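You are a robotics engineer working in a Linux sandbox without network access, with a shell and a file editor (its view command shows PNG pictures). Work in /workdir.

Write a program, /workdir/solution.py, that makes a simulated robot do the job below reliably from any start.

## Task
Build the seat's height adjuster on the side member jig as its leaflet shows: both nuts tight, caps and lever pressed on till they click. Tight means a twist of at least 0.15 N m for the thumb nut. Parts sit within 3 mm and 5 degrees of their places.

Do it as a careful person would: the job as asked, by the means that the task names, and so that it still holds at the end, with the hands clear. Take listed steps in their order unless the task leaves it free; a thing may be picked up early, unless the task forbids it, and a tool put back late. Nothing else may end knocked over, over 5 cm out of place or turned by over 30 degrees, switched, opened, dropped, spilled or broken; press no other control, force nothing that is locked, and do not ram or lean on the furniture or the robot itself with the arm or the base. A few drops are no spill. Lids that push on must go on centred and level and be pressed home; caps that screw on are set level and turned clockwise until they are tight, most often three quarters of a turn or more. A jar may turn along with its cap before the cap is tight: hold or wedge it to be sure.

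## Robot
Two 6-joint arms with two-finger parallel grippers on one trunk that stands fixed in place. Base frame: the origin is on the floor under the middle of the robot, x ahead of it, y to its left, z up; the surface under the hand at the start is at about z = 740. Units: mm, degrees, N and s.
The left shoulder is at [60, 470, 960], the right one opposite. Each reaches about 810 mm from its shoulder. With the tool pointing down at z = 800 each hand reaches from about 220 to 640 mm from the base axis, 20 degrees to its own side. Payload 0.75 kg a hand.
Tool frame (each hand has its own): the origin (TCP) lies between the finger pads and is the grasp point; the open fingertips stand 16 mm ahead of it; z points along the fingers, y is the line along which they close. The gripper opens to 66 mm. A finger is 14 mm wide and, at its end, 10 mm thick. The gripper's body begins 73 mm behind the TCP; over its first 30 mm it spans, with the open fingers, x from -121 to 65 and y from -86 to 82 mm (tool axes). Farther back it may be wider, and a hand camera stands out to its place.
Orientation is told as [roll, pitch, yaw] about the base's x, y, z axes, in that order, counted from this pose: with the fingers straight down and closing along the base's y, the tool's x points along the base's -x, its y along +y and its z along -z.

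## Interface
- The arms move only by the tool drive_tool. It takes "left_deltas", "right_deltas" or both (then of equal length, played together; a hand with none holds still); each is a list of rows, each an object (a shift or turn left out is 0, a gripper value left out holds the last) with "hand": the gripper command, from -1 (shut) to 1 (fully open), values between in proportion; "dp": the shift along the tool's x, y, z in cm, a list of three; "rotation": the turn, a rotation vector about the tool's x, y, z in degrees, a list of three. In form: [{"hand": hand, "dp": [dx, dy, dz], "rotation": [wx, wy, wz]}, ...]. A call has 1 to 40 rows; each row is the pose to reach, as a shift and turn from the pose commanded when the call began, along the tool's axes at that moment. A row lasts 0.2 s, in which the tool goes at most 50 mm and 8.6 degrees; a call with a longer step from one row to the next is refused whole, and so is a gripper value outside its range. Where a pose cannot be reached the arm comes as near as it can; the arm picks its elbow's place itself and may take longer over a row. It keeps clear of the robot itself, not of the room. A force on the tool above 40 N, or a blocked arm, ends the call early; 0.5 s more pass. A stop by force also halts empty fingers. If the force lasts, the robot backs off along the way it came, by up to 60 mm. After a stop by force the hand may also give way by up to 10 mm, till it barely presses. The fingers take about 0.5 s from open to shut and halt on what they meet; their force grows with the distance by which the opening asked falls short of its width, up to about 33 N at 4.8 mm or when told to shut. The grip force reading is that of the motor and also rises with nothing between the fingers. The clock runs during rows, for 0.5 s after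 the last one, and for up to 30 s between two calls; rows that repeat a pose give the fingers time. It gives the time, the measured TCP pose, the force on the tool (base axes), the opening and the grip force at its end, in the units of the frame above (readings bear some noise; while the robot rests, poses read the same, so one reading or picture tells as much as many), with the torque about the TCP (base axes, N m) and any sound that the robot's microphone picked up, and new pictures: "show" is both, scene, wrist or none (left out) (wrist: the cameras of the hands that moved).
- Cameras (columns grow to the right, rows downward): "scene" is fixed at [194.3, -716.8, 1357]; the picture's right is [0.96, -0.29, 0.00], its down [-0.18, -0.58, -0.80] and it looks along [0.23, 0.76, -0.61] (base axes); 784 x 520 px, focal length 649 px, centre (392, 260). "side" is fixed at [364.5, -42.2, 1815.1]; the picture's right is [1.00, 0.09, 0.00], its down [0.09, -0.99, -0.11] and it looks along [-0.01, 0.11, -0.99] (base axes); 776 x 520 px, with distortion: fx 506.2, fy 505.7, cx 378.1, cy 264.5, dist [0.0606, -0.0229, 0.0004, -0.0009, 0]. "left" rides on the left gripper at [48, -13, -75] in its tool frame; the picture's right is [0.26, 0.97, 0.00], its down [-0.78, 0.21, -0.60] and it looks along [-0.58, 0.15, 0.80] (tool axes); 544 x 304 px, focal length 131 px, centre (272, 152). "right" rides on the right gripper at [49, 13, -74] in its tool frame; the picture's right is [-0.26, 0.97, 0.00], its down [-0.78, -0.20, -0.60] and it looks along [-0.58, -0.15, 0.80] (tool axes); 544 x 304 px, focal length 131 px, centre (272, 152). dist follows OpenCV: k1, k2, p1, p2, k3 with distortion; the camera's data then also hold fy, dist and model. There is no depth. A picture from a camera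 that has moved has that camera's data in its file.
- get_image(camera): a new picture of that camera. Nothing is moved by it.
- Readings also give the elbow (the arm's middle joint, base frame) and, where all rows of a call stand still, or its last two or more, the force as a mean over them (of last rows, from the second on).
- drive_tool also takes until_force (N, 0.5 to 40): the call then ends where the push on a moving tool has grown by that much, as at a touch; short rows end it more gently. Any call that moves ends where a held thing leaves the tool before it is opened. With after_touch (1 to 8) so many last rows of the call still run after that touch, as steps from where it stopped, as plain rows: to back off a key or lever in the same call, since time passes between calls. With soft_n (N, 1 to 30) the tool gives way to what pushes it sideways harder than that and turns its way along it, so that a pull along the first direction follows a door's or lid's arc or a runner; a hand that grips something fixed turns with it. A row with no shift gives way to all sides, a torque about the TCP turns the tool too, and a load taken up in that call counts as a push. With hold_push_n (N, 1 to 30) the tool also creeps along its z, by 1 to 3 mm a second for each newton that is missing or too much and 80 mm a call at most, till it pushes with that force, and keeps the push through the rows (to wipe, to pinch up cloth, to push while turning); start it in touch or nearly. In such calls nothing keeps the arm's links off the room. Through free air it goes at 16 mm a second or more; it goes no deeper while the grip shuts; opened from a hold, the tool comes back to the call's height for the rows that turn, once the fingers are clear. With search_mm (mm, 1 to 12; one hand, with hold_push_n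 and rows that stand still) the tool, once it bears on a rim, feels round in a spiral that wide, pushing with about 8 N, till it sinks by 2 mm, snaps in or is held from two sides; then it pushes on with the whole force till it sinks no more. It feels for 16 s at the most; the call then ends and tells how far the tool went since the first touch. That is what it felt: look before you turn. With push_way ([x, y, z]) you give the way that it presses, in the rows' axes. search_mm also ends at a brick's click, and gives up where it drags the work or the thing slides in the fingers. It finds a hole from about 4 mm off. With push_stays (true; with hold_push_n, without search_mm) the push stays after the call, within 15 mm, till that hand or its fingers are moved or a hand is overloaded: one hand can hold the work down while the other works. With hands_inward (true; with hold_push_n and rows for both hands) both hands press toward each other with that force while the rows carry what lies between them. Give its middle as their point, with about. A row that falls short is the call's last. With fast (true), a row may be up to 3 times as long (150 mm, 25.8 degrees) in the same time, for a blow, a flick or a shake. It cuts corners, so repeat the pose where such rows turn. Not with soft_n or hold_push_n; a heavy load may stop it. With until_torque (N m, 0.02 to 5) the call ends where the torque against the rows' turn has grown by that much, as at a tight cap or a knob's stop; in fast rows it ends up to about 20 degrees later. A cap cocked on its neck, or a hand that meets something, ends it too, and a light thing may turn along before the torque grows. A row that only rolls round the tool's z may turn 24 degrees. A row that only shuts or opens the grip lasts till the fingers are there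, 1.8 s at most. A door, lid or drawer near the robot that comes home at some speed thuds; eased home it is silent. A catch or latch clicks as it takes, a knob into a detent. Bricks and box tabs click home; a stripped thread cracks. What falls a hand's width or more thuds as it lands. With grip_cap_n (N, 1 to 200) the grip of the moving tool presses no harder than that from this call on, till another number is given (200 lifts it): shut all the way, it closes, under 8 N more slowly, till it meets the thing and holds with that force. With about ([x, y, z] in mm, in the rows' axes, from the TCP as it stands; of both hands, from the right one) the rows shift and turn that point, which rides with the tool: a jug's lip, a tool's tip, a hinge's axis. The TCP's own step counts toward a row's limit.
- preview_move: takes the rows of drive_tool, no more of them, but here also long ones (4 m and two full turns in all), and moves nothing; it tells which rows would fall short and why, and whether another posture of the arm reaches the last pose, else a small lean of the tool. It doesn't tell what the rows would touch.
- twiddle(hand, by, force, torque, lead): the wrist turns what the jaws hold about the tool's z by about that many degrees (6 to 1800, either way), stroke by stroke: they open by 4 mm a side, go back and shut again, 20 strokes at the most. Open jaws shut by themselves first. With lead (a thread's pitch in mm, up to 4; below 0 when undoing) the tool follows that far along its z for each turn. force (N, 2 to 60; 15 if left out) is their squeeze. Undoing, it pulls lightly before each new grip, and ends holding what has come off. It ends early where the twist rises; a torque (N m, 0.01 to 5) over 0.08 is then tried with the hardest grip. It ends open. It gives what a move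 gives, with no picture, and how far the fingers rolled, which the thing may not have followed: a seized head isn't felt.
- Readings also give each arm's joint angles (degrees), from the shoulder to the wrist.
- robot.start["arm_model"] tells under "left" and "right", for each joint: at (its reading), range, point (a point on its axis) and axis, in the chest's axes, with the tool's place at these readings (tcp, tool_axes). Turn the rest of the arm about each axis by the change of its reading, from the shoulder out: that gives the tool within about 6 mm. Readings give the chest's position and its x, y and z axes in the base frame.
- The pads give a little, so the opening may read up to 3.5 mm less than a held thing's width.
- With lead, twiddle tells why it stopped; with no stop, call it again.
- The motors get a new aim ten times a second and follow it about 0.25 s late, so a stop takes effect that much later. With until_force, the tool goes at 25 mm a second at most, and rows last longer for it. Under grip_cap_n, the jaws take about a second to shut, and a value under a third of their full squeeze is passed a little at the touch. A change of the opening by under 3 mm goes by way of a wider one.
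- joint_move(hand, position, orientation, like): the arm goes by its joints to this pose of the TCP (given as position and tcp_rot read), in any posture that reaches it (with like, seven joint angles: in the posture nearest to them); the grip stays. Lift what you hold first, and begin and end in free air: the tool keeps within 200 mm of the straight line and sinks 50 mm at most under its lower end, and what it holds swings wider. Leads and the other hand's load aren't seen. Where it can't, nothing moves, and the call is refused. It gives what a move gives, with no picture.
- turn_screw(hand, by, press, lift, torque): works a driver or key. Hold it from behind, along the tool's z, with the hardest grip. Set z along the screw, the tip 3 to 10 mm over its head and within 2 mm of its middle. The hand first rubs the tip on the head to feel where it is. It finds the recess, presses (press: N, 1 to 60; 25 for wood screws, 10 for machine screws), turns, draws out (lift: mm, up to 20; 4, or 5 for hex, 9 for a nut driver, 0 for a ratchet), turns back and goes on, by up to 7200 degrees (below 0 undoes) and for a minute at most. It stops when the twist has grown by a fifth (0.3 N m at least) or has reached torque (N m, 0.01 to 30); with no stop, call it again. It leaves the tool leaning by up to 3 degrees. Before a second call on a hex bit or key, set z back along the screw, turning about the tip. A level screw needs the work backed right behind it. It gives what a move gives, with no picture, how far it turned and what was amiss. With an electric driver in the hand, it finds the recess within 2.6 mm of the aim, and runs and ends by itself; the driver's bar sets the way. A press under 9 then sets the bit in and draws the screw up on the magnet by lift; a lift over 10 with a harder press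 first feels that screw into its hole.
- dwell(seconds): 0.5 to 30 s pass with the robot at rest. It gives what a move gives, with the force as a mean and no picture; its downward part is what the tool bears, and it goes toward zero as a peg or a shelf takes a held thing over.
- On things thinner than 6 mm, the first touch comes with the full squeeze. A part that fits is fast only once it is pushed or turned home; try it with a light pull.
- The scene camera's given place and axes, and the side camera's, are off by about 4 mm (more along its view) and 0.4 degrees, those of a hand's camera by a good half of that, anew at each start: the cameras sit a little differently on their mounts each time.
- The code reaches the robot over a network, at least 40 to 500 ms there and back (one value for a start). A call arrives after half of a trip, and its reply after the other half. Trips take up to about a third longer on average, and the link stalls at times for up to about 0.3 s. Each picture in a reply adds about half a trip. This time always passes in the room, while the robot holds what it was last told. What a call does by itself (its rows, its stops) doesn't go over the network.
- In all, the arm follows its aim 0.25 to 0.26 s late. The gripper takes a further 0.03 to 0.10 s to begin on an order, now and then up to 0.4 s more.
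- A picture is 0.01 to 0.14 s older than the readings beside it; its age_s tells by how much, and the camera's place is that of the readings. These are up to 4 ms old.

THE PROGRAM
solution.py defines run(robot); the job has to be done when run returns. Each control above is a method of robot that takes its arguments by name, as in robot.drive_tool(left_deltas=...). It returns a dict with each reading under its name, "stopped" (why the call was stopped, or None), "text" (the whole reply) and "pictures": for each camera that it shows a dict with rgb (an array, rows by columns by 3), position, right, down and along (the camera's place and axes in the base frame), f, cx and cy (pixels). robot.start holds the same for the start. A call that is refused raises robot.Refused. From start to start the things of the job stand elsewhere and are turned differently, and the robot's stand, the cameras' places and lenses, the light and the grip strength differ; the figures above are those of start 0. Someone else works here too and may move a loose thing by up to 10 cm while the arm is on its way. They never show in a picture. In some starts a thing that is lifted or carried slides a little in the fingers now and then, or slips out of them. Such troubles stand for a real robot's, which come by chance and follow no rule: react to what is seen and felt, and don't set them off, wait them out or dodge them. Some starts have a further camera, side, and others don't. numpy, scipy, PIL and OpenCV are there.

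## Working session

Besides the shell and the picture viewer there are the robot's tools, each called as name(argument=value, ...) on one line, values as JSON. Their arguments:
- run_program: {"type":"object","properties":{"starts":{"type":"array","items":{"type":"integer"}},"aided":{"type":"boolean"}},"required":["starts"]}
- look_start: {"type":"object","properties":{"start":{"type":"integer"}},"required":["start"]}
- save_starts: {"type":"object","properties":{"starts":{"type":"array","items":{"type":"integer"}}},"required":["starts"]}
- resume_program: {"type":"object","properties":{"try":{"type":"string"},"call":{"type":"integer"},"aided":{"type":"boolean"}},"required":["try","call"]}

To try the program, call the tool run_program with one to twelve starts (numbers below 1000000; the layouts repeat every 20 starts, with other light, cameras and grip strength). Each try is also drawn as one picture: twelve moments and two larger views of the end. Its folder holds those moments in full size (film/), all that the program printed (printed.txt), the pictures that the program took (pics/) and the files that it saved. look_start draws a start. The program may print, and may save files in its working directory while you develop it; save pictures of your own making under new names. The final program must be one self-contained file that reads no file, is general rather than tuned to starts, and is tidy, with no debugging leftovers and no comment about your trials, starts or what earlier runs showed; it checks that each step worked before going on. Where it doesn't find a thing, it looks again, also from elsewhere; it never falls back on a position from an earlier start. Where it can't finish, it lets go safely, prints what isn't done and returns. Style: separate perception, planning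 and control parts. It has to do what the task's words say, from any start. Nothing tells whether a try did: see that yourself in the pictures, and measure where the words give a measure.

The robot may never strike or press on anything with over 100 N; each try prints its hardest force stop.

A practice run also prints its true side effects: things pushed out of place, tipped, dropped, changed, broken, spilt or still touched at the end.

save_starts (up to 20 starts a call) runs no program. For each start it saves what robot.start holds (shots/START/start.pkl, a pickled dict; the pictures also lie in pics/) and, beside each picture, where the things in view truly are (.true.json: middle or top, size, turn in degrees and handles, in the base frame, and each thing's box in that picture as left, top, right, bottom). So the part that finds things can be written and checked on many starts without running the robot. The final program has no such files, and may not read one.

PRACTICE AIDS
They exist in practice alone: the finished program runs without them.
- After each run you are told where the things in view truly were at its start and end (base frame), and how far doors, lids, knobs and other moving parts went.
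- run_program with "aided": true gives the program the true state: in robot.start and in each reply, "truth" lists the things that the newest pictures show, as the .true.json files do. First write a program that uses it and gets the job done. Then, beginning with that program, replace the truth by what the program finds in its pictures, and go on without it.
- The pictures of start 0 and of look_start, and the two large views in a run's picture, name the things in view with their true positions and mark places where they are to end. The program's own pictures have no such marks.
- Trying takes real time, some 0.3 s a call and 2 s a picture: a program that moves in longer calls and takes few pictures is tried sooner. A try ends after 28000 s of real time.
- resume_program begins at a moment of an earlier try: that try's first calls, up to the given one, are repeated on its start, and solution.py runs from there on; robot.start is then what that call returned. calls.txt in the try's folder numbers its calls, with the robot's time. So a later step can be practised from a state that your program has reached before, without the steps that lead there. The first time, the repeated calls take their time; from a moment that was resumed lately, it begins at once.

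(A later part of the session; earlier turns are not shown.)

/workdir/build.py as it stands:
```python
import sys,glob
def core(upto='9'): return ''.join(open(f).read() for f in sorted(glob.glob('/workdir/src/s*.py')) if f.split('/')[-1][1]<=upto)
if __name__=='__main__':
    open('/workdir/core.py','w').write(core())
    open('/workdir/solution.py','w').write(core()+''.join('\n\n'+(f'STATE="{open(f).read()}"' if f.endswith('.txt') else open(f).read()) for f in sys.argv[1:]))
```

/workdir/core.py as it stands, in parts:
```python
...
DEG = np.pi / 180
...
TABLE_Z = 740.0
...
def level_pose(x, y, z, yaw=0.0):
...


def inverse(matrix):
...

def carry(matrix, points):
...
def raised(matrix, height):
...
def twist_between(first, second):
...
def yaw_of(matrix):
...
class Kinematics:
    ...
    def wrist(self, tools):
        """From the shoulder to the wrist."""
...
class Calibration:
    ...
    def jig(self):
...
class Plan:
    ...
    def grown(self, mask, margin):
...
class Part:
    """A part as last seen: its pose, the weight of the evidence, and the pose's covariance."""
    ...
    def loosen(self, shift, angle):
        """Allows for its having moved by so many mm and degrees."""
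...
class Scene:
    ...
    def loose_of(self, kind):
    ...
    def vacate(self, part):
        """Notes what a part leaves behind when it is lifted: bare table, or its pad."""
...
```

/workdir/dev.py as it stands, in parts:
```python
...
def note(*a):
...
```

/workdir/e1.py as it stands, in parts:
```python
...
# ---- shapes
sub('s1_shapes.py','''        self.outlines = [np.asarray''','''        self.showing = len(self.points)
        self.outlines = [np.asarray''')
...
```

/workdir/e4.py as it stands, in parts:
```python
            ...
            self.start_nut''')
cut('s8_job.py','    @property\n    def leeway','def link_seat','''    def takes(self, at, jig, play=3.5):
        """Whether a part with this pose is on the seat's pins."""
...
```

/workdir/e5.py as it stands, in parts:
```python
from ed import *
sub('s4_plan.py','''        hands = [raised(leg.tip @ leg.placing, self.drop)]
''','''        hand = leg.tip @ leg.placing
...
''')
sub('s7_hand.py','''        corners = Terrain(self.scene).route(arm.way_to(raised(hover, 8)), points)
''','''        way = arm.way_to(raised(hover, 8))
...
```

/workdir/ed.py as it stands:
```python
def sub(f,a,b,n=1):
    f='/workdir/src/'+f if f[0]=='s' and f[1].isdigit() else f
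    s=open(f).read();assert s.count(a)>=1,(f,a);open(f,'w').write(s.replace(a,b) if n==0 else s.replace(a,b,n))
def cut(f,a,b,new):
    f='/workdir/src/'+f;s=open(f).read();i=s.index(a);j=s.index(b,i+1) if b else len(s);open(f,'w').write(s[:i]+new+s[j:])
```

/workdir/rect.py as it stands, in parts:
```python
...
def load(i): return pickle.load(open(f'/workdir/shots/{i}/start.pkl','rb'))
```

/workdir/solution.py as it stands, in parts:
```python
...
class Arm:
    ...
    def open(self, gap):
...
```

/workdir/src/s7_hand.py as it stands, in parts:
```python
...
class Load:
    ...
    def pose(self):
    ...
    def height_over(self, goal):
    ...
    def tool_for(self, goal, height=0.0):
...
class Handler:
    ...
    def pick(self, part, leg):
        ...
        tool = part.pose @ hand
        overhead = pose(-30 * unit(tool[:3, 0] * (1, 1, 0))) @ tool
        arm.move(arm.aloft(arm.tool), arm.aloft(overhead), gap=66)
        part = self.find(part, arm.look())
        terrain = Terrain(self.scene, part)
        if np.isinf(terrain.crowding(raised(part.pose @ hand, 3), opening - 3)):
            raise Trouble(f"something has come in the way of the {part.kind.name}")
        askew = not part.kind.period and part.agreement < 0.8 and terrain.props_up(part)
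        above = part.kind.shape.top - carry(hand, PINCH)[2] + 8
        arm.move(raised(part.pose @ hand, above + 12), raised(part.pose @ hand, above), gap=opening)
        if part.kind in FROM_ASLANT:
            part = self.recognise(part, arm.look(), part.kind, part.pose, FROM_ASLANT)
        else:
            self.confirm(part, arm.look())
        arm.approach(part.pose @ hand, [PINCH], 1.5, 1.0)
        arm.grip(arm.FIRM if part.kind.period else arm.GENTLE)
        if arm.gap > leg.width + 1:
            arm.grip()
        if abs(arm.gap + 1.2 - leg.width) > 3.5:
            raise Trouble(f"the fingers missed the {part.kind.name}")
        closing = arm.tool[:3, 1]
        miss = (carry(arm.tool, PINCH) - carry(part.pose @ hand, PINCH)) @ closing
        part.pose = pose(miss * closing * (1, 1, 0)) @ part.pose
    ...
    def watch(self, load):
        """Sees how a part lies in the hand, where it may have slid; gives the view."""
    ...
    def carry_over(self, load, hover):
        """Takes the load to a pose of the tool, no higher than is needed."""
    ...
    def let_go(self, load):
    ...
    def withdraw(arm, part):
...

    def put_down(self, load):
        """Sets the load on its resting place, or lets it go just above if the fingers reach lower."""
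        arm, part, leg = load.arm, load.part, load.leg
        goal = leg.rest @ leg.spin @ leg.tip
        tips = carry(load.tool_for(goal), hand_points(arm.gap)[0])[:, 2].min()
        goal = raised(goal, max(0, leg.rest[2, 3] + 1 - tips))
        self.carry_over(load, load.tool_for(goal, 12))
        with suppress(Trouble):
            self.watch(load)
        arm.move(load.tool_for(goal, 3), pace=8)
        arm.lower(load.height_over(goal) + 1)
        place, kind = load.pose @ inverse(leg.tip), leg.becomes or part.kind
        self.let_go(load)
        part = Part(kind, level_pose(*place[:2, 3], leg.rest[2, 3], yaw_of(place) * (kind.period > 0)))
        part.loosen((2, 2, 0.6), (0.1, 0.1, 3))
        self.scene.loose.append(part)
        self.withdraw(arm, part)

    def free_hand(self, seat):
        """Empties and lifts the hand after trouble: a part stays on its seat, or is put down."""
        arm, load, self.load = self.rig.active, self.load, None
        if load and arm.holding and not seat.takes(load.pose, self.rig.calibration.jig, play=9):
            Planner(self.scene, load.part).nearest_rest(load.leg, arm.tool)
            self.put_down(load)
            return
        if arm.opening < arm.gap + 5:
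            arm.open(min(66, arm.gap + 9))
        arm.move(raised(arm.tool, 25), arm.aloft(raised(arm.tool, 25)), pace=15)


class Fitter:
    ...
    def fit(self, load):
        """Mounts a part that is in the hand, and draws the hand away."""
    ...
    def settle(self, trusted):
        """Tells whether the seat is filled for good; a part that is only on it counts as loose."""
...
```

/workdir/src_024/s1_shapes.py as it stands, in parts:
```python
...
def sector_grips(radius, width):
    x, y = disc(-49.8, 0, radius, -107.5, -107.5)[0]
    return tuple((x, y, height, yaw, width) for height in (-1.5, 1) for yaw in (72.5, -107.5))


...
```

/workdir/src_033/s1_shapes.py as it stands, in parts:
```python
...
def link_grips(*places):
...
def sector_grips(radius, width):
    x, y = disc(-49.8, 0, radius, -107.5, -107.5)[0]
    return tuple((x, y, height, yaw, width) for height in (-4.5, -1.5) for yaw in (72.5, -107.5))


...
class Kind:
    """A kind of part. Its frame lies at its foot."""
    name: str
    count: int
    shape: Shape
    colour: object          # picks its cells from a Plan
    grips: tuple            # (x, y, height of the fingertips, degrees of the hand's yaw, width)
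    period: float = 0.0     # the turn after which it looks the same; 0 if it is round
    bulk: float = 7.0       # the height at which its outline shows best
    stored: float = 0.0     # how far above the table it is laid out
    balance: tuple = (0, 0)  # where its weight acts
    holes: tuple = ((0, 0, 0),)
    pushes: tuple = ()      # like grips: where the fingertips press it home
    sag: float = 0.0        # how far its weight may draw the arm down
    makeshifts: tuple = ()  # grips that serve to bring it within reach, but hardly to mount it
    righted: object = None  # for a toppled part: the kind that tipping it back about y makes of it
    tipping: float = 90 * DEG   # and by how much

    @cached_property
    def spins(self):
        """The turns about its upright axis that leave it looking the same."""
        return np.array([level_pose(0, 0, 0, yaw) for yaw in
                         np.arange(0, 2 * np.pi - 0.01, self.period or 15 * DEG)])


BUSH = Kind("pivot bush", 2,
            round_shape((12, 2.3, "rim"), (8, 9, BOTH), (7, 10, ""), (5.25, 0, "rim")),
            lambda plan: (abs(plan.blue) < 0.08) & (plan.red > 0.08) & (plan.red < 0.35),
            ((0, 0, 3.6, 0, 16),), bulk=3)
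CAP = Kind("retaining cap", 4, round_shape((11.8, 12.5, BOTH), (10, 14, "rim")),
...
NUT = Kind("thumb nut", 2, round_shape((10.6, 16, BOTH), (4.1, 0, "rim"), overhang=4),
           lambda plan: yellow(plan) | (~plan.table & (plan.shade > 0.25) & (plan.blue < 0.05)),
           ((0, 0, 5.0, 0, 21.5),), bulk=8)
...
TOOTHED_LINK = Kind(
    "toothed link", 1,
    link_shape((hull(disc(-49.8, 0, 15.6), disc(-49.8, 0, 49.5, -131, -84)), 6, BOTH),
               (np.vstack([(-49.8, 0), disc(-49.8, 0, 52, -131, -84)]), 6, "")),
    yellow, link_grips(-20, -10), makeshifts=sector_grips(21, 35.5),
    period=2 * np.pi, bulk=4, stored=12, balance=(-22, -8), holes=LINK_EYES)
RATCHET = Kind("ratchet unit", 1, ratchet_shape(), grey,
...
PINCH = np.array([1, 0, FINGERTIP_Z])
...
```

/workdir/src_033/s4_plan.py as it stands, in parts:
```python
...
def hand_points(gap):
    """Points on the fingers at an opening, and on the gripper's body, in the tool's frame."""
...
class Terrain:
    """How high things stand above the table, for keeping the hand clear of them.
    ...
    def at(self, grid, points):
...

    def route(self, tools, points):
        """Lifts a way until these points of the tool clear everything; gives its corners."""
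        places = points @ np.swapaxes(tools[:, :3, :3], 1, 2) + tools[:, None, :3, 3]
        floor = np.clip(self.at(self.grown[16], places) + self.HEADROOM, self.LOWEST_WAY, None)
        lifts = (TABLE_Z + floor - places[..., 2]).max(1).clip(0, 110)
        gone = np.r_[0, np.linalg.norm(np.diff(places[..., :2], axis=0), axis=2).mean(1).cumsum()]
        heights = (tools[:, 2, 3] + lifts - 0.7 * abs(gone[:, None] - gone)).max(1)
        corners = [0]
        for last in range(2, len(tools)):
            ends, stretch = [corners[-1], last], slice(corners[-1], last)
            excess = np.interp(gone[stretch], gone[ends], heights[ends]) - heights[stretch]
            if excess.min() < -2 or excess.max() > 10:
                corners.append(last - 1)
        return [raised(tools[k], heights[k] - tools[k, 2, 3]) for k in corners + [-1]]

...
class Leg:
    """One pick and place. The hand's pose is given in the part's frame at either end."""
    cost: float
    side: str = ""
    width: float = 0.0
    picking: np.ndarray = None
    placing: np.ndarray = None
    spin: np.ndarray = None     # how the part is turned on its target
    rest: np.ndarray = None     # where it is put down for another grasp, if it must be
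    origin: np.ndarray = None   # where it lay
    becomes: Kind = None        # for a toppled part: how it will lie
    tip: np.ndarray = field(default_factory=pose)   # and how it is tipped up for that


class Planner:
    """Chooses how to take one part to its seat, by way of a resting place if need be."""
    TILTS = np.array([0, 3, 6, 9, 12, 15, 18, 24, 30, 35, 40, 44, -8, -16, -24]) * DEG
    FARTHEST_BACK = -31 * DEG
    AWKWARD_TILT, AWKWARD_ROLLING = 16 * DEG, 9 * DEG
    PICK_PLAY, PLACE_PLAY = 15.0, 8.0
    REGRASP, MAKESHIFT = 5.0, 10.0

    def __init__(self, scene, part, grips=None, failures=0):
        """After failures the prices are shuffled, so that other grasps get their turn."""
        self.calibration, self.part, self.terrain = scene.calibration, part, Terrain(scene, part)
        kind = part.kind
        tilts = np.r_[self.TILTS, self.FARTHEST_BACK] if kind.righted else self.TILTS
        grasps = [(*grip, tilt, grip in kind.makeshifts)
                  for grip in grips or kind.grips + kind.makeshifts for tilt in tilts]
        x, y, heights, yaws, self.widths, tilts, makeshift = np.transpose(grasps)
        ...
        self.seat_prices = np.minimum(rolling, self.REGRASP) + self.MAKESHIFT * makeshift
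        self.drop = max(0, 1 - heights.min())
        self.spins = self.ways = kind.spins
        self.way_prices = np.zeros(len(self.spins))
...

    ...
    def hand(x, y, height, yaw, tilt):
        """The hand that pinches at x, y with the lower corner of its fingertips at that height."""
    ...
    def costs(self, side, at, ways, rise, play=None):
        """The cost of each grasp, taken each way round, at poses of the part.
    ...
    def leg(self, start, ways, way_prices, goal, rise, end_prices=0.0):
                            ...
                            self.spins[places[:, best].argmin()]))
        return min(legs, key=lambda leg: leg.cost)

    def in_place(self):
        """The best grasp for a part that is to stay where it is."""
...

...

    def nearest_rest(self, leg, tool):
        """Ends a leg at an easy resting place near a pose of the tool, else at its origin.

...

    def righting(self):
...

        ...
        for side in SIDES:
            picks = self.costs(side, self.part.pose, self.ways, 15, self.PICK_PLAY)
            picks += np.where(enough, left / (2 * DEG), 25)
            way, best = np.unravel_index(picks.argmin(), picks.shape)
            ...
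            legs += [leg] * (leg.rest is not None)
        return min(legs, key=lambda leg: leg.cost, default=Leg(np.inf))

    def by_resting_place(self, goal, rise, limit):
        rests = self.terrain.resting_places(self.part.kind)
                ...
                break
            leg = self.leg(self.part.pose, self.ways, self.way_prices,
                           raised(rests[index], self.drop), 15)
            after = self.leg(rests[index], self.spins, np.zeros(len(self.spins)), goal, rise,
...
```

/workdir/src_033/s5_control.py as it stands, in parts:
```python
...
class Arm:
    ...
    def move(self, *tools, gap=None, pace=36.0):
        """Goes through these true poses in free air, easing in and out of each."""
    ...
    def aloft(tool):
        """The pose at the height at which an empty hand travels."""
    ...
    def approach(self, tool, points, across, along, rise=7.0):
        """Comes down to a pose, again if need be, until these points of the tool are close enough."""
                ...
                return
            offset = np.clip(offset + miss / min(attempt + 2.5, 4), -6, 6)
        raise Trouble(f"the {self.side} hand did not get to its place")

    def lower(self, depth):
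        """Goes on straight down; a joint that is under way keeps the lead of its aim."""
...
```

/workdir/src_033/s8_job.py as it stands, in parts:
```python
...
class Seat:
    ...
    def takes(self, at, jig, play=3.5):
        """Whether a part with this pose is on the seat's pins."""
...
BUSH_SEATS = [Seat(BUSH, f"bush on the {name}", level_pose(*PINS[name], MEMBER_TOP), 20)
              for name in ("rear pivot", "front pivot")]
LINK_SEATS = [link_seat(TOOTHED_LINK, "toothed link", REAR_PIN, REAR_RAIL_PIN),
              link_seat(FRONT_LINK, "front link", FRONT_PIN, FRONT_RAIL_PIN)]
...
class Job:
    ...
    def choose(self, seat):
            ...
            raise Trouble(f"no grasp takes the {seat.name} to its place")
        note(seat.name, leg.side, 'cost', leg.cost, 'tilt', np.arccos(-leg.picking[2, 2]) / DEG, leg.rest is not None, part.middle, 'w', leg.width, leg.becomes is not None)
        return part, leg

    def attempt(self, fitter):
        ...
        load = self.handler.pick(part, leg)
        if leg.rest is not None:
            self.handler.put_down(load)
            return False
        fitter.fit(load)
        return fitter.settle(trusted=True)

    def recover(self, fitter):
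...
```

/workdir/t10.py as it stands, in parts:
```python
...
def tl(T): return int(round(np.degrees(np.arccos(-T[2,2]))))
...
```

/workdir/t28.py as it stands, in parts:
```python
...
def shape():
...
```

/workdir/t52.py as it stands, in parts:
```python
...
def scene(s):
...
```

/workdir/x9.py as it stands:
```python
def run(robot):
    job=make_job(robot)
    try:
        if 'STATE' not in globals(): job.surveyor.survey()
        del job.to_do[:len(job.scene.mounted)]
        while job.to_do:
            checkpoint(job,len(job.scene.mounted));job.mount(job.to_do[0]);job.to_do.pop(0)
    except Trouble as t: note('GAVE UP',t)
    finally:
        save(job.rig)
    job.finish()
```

```bash
cd /workdir && cp -r src src_035 && cat > e6.py <<'EOF'
from ed import *
# shapes
sub('s1_shapes.py',"""    makeshifts: tuple = ()  # grips that serve to bring it within reach, but hardly to mount it
""","""    tugs: tuple = ()        # grips that would not bear it, but serve to slide it within reach
    slides: tuple = ()      # the steps by which it can slide and stay on its pad's two ribs
""")
sub('s1_shapes.py',"for height in (-4.5, -1.5) for yaw in (72.5, -107.5))","for height in (-1.5, 1) for yaw in (72.5, -107.5))")
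sub('s1_shapes.py',"""    yellow, link_grips(-20, -10), makeshifts=sector_grips(21, 35.5),
""","""    yellow, link_grips(-20, -10), tugs=sector_grips(21, 35.5),
    slides=(level_pose(-13, -27, 0, 20 * DEG), level_pose(-8, -19, 0, 14 * DEG),
            level_pose(0, -38, 0), level_pose(0, -28, 0)),
""")
sub('s1_shapes.py',"((0, 0, 3.6, 0, 16),)","((0, 0, 4.2, 0, 16),)")
# planner
sub('s4_plan.py',"""    origin: np.ndarray = None   # where it lay
""","""    sliding: bool = False       # whether it is slid there
    origin: np.ndarray = None   # where it lay
""")
sub('s4_plan.py',"REGRASP, MAKESHIFT = 5.0, 10.0","REGRASP, SLIDING = 5.0, 3.0")
sub('s4_plan.py',"""        self.calibration, self.part, self.terrain = scene.calibration, part, Terrain(scene, part)
        kind = part.kind
""","""        self.scene, self.calibration, self.part = scene, scene.calibration, part
        self.terrain, kind = Terrain(scene, part), part.kind
""")
cut('s4_plan.py',"        grasps = [(*grip, tilt, grip in kind.makeshifts)","        self.drop =","""        grasps = [(*grip, tilt) for grip in grips or kind.grips for tilt in tilts]
        x, y, heights, yaws, self.widths, tilts = np.transpose(grasps)
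        self.hands = np.array([self.hand(*grasp) for grasp in zip(x, y, heights, yaws * DEG, tilts)])
        self.prices = ((tilts / self.AWKWARD_TILT) ** 2 + 0.1 * heights
                       + 0.04 * np.hypot(x - kind.balance[0], y - kind.balance[1])
                       + np.random.default_rng(failures).random(len(grasps)) * max(0, failures - 1))
        self.rolling_prices = (tilts / self.AWKWARD_ROLLING) ** 2 * (kind is NUT)
        self.seat_prices = np.minimum(self.rolling_prices, self.REGRASP)
""")
cut('s4_plan.py',"    def in_place(self):","    def nearest_rest",'''    def level_leg(self, start, goal, rise, end_prices=0.0):
        return self.leg(start, self.spins, np.zeros(len(self.spins)), goal, rise, end_prices)

    def in_place(self):
        """The best grasp for a part that is to stay where it is."""
        return self.level_leg(self.part.pose, self.part.pose, 15, self.rolling_prices)

    def lifting(self, start, goal, rise):
        """The next leg through the air, toward a goal that is entered from `rise` above it."""
        best = self.leg(start, self.ways, self.way_prices, goal, rise, self.seat_prices)
        if best.cost > self.REGRASP + 1:
            best = cheapest(best, self.by_resting_place(start, goal, rise, best.cost))
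        return best

    def first_leg(self, goal, rise):
        """The next leg toward a goal; a part that lies far off may first be slid nearer."""
        part = self.part
        best = self.lifting(part.pose, goal, rise)
        moved_on_pad = part.pose[2, 3] > TABLE_Z + 5 and self.scene.pad.any()
        for slide in () if moved_on_pad else part.kind.slides:
            rest = part.pose @ slide
            if self.terrain.leaves_room(part.kind.shape, rest):
                leg = Planner(self.scene, part, part.kind.tugs).level_leg(part.pose, rest, 15)
                leg.cost = leg.cost / 2 + self.SLIDING + self.lifting(rest, goal, rise).cost
                best = cheapest(best, replace(leg, rest=rest, sliding=True))
        return best

''')
sub('s4_plan.py',"""        return min(legs, key=lambda leg: leg.cost)

    def level_leg""","""        return cheapest(*legs)

    def level_leg""")
sub('s4_plan.py',"return min(legs, key=lambda leg: leg.cost, default=Leg(np.inf))","return cheapest(*legs)")
sub('s4_plan.py',"""class Planner:""","""def cheapest(*legs):
    return min(legs, key=lambda leg: leg.cost, default=Leg(np.inf))


class Planner:""")
sub('s4_plan.py',"def by_resting_place(self, goal, rise, limit):","def by_resting_place(self, start, goal, rise, limit):")
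sub('s4_plan.py',"""            picks = self.costs(side, self.part.pose, self.ways, 15, self.PICK_PLAY)
            picks = (picks + self.way""","""            picks = self.costs(side, start, self.ways, 15, self.PICK_PLAY)
            picks = (picks + self.way""")
cut('s4_plan.py',"            leg = self.leg(self.part.pose, self.ways, self.way_prices,\n",None,"""            leg = self.leg(start, self.ways, self.way_prices, raised(rests[index], self.drop), 15)
            after = self.level_leg(rests[index], goal, rise, self.seat_prices)
            leg.cost, leg.rest = leg.cost + after.cost + detours[index], rests[index]
            best = cheapest(best, leg)
        return best
""")
sub('s4_plan.py',"""    def route(self""",'''    def leaves_room(self, shape, at):
        """Whether nothing stands above the foot of a shape, or close beside it."""
        return self.at(self.grown[6], carry(at, shape.points)).max() < at[2, 3] - TABLE_Z + 0.5

    def route(self''')
# control
sub('s5_control.py',"""                return
            offset = np.clip""","""                return
            if miss[2] < -rise:
                break
            offset = np.clip""")
# hand
sub('s7_hand.py',"""        above = part.kind.shape.top - carry(hand, PINCH)[2] + 8
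        arm.move(raised(part.pose @ hand, above + 12), raised(part.pose @ hand, above), gap=opening)
""","""        hover = raised(part.pose @ hand, part.kind.shape.top - carry(hand, PINCH)[2] + 8)
        arm.move(arm.aloft(hover), raised(hover, 12), hover, gap=opening)
""")
sub('s7_hand.py',"arm.approach(part.pose @ hand, [PINCH], 1.5, 1.0)","arm.approach(part.pose @ hand, [PINCH], 1.5, 1.1)")
cut('s7_hand.py',"    def put_down(self, load):","    def free_hand",'''    def leave(self, load):
        """Lets go of the load at its resting place, and notes that it lies there."""
        leg = load.leg
        place, kind = load.pose @ inverse(leg.tip), leg.becomes or load.part.kind
        self.let_go(load)
        part = Part(kind, level_pose(*place[:2, 3], leg.rest[2, 3], yaw_of(place) * (kind.period > 0)))
        part.loosen((2, 2, 0.6), (0.1, 0.1, 3))
        self.scene.loose.append(part)
        self.withdraw(load.arm, part)

    def slide(self, load):
        """Draws the load along its support, taking no more than the weight off it."""
        load.arm.move(load.tool_for(load.leg.rest, 1), pace=6)
        note('slid', twist_between(load.leg.rest, load.pose) / (1, 1, 1, DEG, DEG, DEG), load.arm.force)
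        self.leave(load)

    def put_down(self, load):
        """Sets the load on its resting place, or lets it go just above if the fingers reach lower."""
        arm, leg = load.arm, load.leg
        goal = leg.rest @ leg.spin @ leg.tip
        tips = carry(load.tool_for(goal), hand_points(arm.gap)[0])[:, 2].min()
        goal = raised(goal, max(0, leg.rest[2, 3] + 1 - tips))
        self.carry_over(load, load.tool_for(goal, 12))
        with suppress(Trouble):
            self.watch(load)
        arm.move(load.tool_for(goal, 3), pace=8)
        arm.lower(load.height_over(goal) + 1)
        self.leave(load)

''')
sub('s7_hand.py',"""        if load and arm.holding and not seat.takes(load.pose, self.rig.calibration.jig, play=9):
""","""        if (load and arm.holding and not load.leg.sliding
                and not seat.takes(load.pose, self.rig.calibration.jig, play=9)):
""")
sub('s8_job.py',"""        if leg.rest is not None:
            self.handler.put_down(load)
            return False
        fitter.fit(load)
        return fitter.settle(trusted=True)
""","""        if leg.sliding:
            self.handler.slide(load)
        elif leg.rest is not None:
            self.handler.put_down(load)
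        else:
            fitter.fit(load)
            return fitter.settle(trusted=True)
        return False
""")
sub('s8_job.py',"leg.becomes is not None)","leg.becomes is not None, 'slide' * leg.sliding)")
EOF
python3 e6.py && cat > t54.py <<'EOF'
from t52 import *
for s in map(int,sys.argv[1:]) if sys.argv[1:] else range(20):
    S,C=scene(s);p=S.loose_of(TOOTHED_LINK)[0];goal=C.jig@LINK_SEATS[0].pose;o=[];t0=time.time()
    for b,seat in zip(S.loose_of(BUSH),BUSH_SEATS): S.vacate(b);b.pose=C.jig@seat.pose;S.mounted.append(b)
    direct=Planner(S,p).lifting(p.pose,goal,22.7).cost
    for n in range(4):
        leg=Planner(S,p).first_leg(goal,22.7)
        if not np.isfinite(leg.cost): o.append('FAIL');break
        a=p.pose@leg.picking;K=C.kinematics[leg.side]
        o.append(f'{leg.side[0]} c{leg.cost:.1f} tilt {tl(leg.placing)}/{tl(a)} span {np.linalg.norm(K.wrist(a)):.0f} '+('SLIDE %s'%(inverse(p.pose)@leg.rest)[:2,3].round() if leg.sliding else '' if leg.rest is None else 'rest z%d'%(leg.rest[2,3]-740))+' |')
        S.vacate(p)
        if leg.rest is None:break
        p.pose=leg.rest@leg.spin;S.loose.append(p)
    print(s,'direct %.1f :'%direct,*o,'%.0fs'%(time.time()-t0),flush=True)
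EOF
python3 t54.py
```

```text
0 direct 10.8 : l c10.8 tilt 24/24 span 548 rest z26 | r c2.1 tilt 15/15 span 556  | 14s
1 direct 20.3 : l c16.8 tilt 18/18 span 565 SLIDE [-13. -27.] | l c11.8 tilt 24/24 span 565 rest z26 | l c2.3 tilt 8/8 span 534  | 14s
2 direct 12.2 : l c12.2 tilt 24/24 span 569 rest z26 | r c2.3 tilt 15/15 span 559  | 10s
3 direct inf : l c21.7 tilt 30/30 span 560 SLIDE [-13. -27.] | l c15.5 tilt 30/30 span 575 rest z26 | r c3.8 tilt 18/18 span 570  | 11s
4 direct 8.3 : r c8.3 tilt 12/14 span 582  | 6s
5 direct 13.2 : l c13.2 tilt 24/24 span 583 rest z26 | r c1.9 tilt 15/15 span 553  | 10s
6 direct 13.0 : l c13.0 tilt 24/24 span 576 rest z26 | r c2.4 tilt 15/15 span 561  | 10s
7 direct 14.8 : l c13.0 tilt 15/15 span 545 SLIDE [-13. -27.] | l c8.8 tilt 3/5 span 581  | 17s
8 direct 11.8 : l c11.8 tilt 24/24 span 562 rest z26 | r c2.2 tilt 15/15 span 558  | 11s
9 direct 7.6 : r c7.6 tilt 12/14 span 577  | 6s
10 direct 18.0 : l c14.1 tilt 24/24 span 567 SLIDE [  0. -38.] | r c8.6 tilt 18/20 span 580  | 12s
11 direct 11.4 : l c9.6 tilt 12/12 span 546 SLIDE [-13. -27.] | l c5.5 tilt 6/6 span 572  | 12s
12 direct 17.2 : l c14.9 tilt 35/35 span 571 SLIDE [  0. -38.] | r c7.2 tilt 9/12 span 578  | 10s
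13 direct 10.1 : l c9.6 tilt 6/6 span 543 SLIDE [  0. -38.] | l c5.8 tilt 3/3 span 569  | 8s
14 direct 27.0 : l c22.9 tilt 24/24 span 563 SLIDE [-13. -27.] | l c17.4 tilt 35/35 span 553 rest z26 | r c2.6 tilt 18/18 span 557  | 11s
15 direct inf : l c24.5 tilt 30/30 span 559 SLIDE [-13. -27.] | l c18.5 tilt 35/35 span 569 rest z26 | r c3.0 tilt 16/16 span 556  | 11s
16 direct 20.4 : l c20.4 tilt 40/40 span 583 rest z26 | r c2.3 tilt 15/15 span 559  | 10s
17 direct 9.9 : r c9.9 tilt 12/17 span 584  | 8s
18 direct 24.8 : l c22.2 tilt 24/24 span 564 SLIDE [-13. -27.] | l c16.6 tilt 35/35 span 547 rest z26 | r c1.9 tilt 15/15 span 552  | 13s
19 direct 21.6 : l c17.8 tilt 24/24 span 571 SLIDE [  0. -38.] | r c12.1 tilt 18/22 span 588  | 13s
```

```bash
cd /workdir && python3 - <<'EOF'
from ed import *
sub('s4_plan.py',"REGRASP, SLIDING = 5.0, 3.0","REGRASP, SLIDING = 5.0, 2.0")
s=open('x9.py').read().replace("while job.to_do:","while len(job.scene.mounted)<4:")
open('x16.py','w').write(s)
EOF
python3 build.py dev.py x16.py && python3 -c "import ast;ast.parse(open('solution.py').read())"
```

```text
(no output)
```

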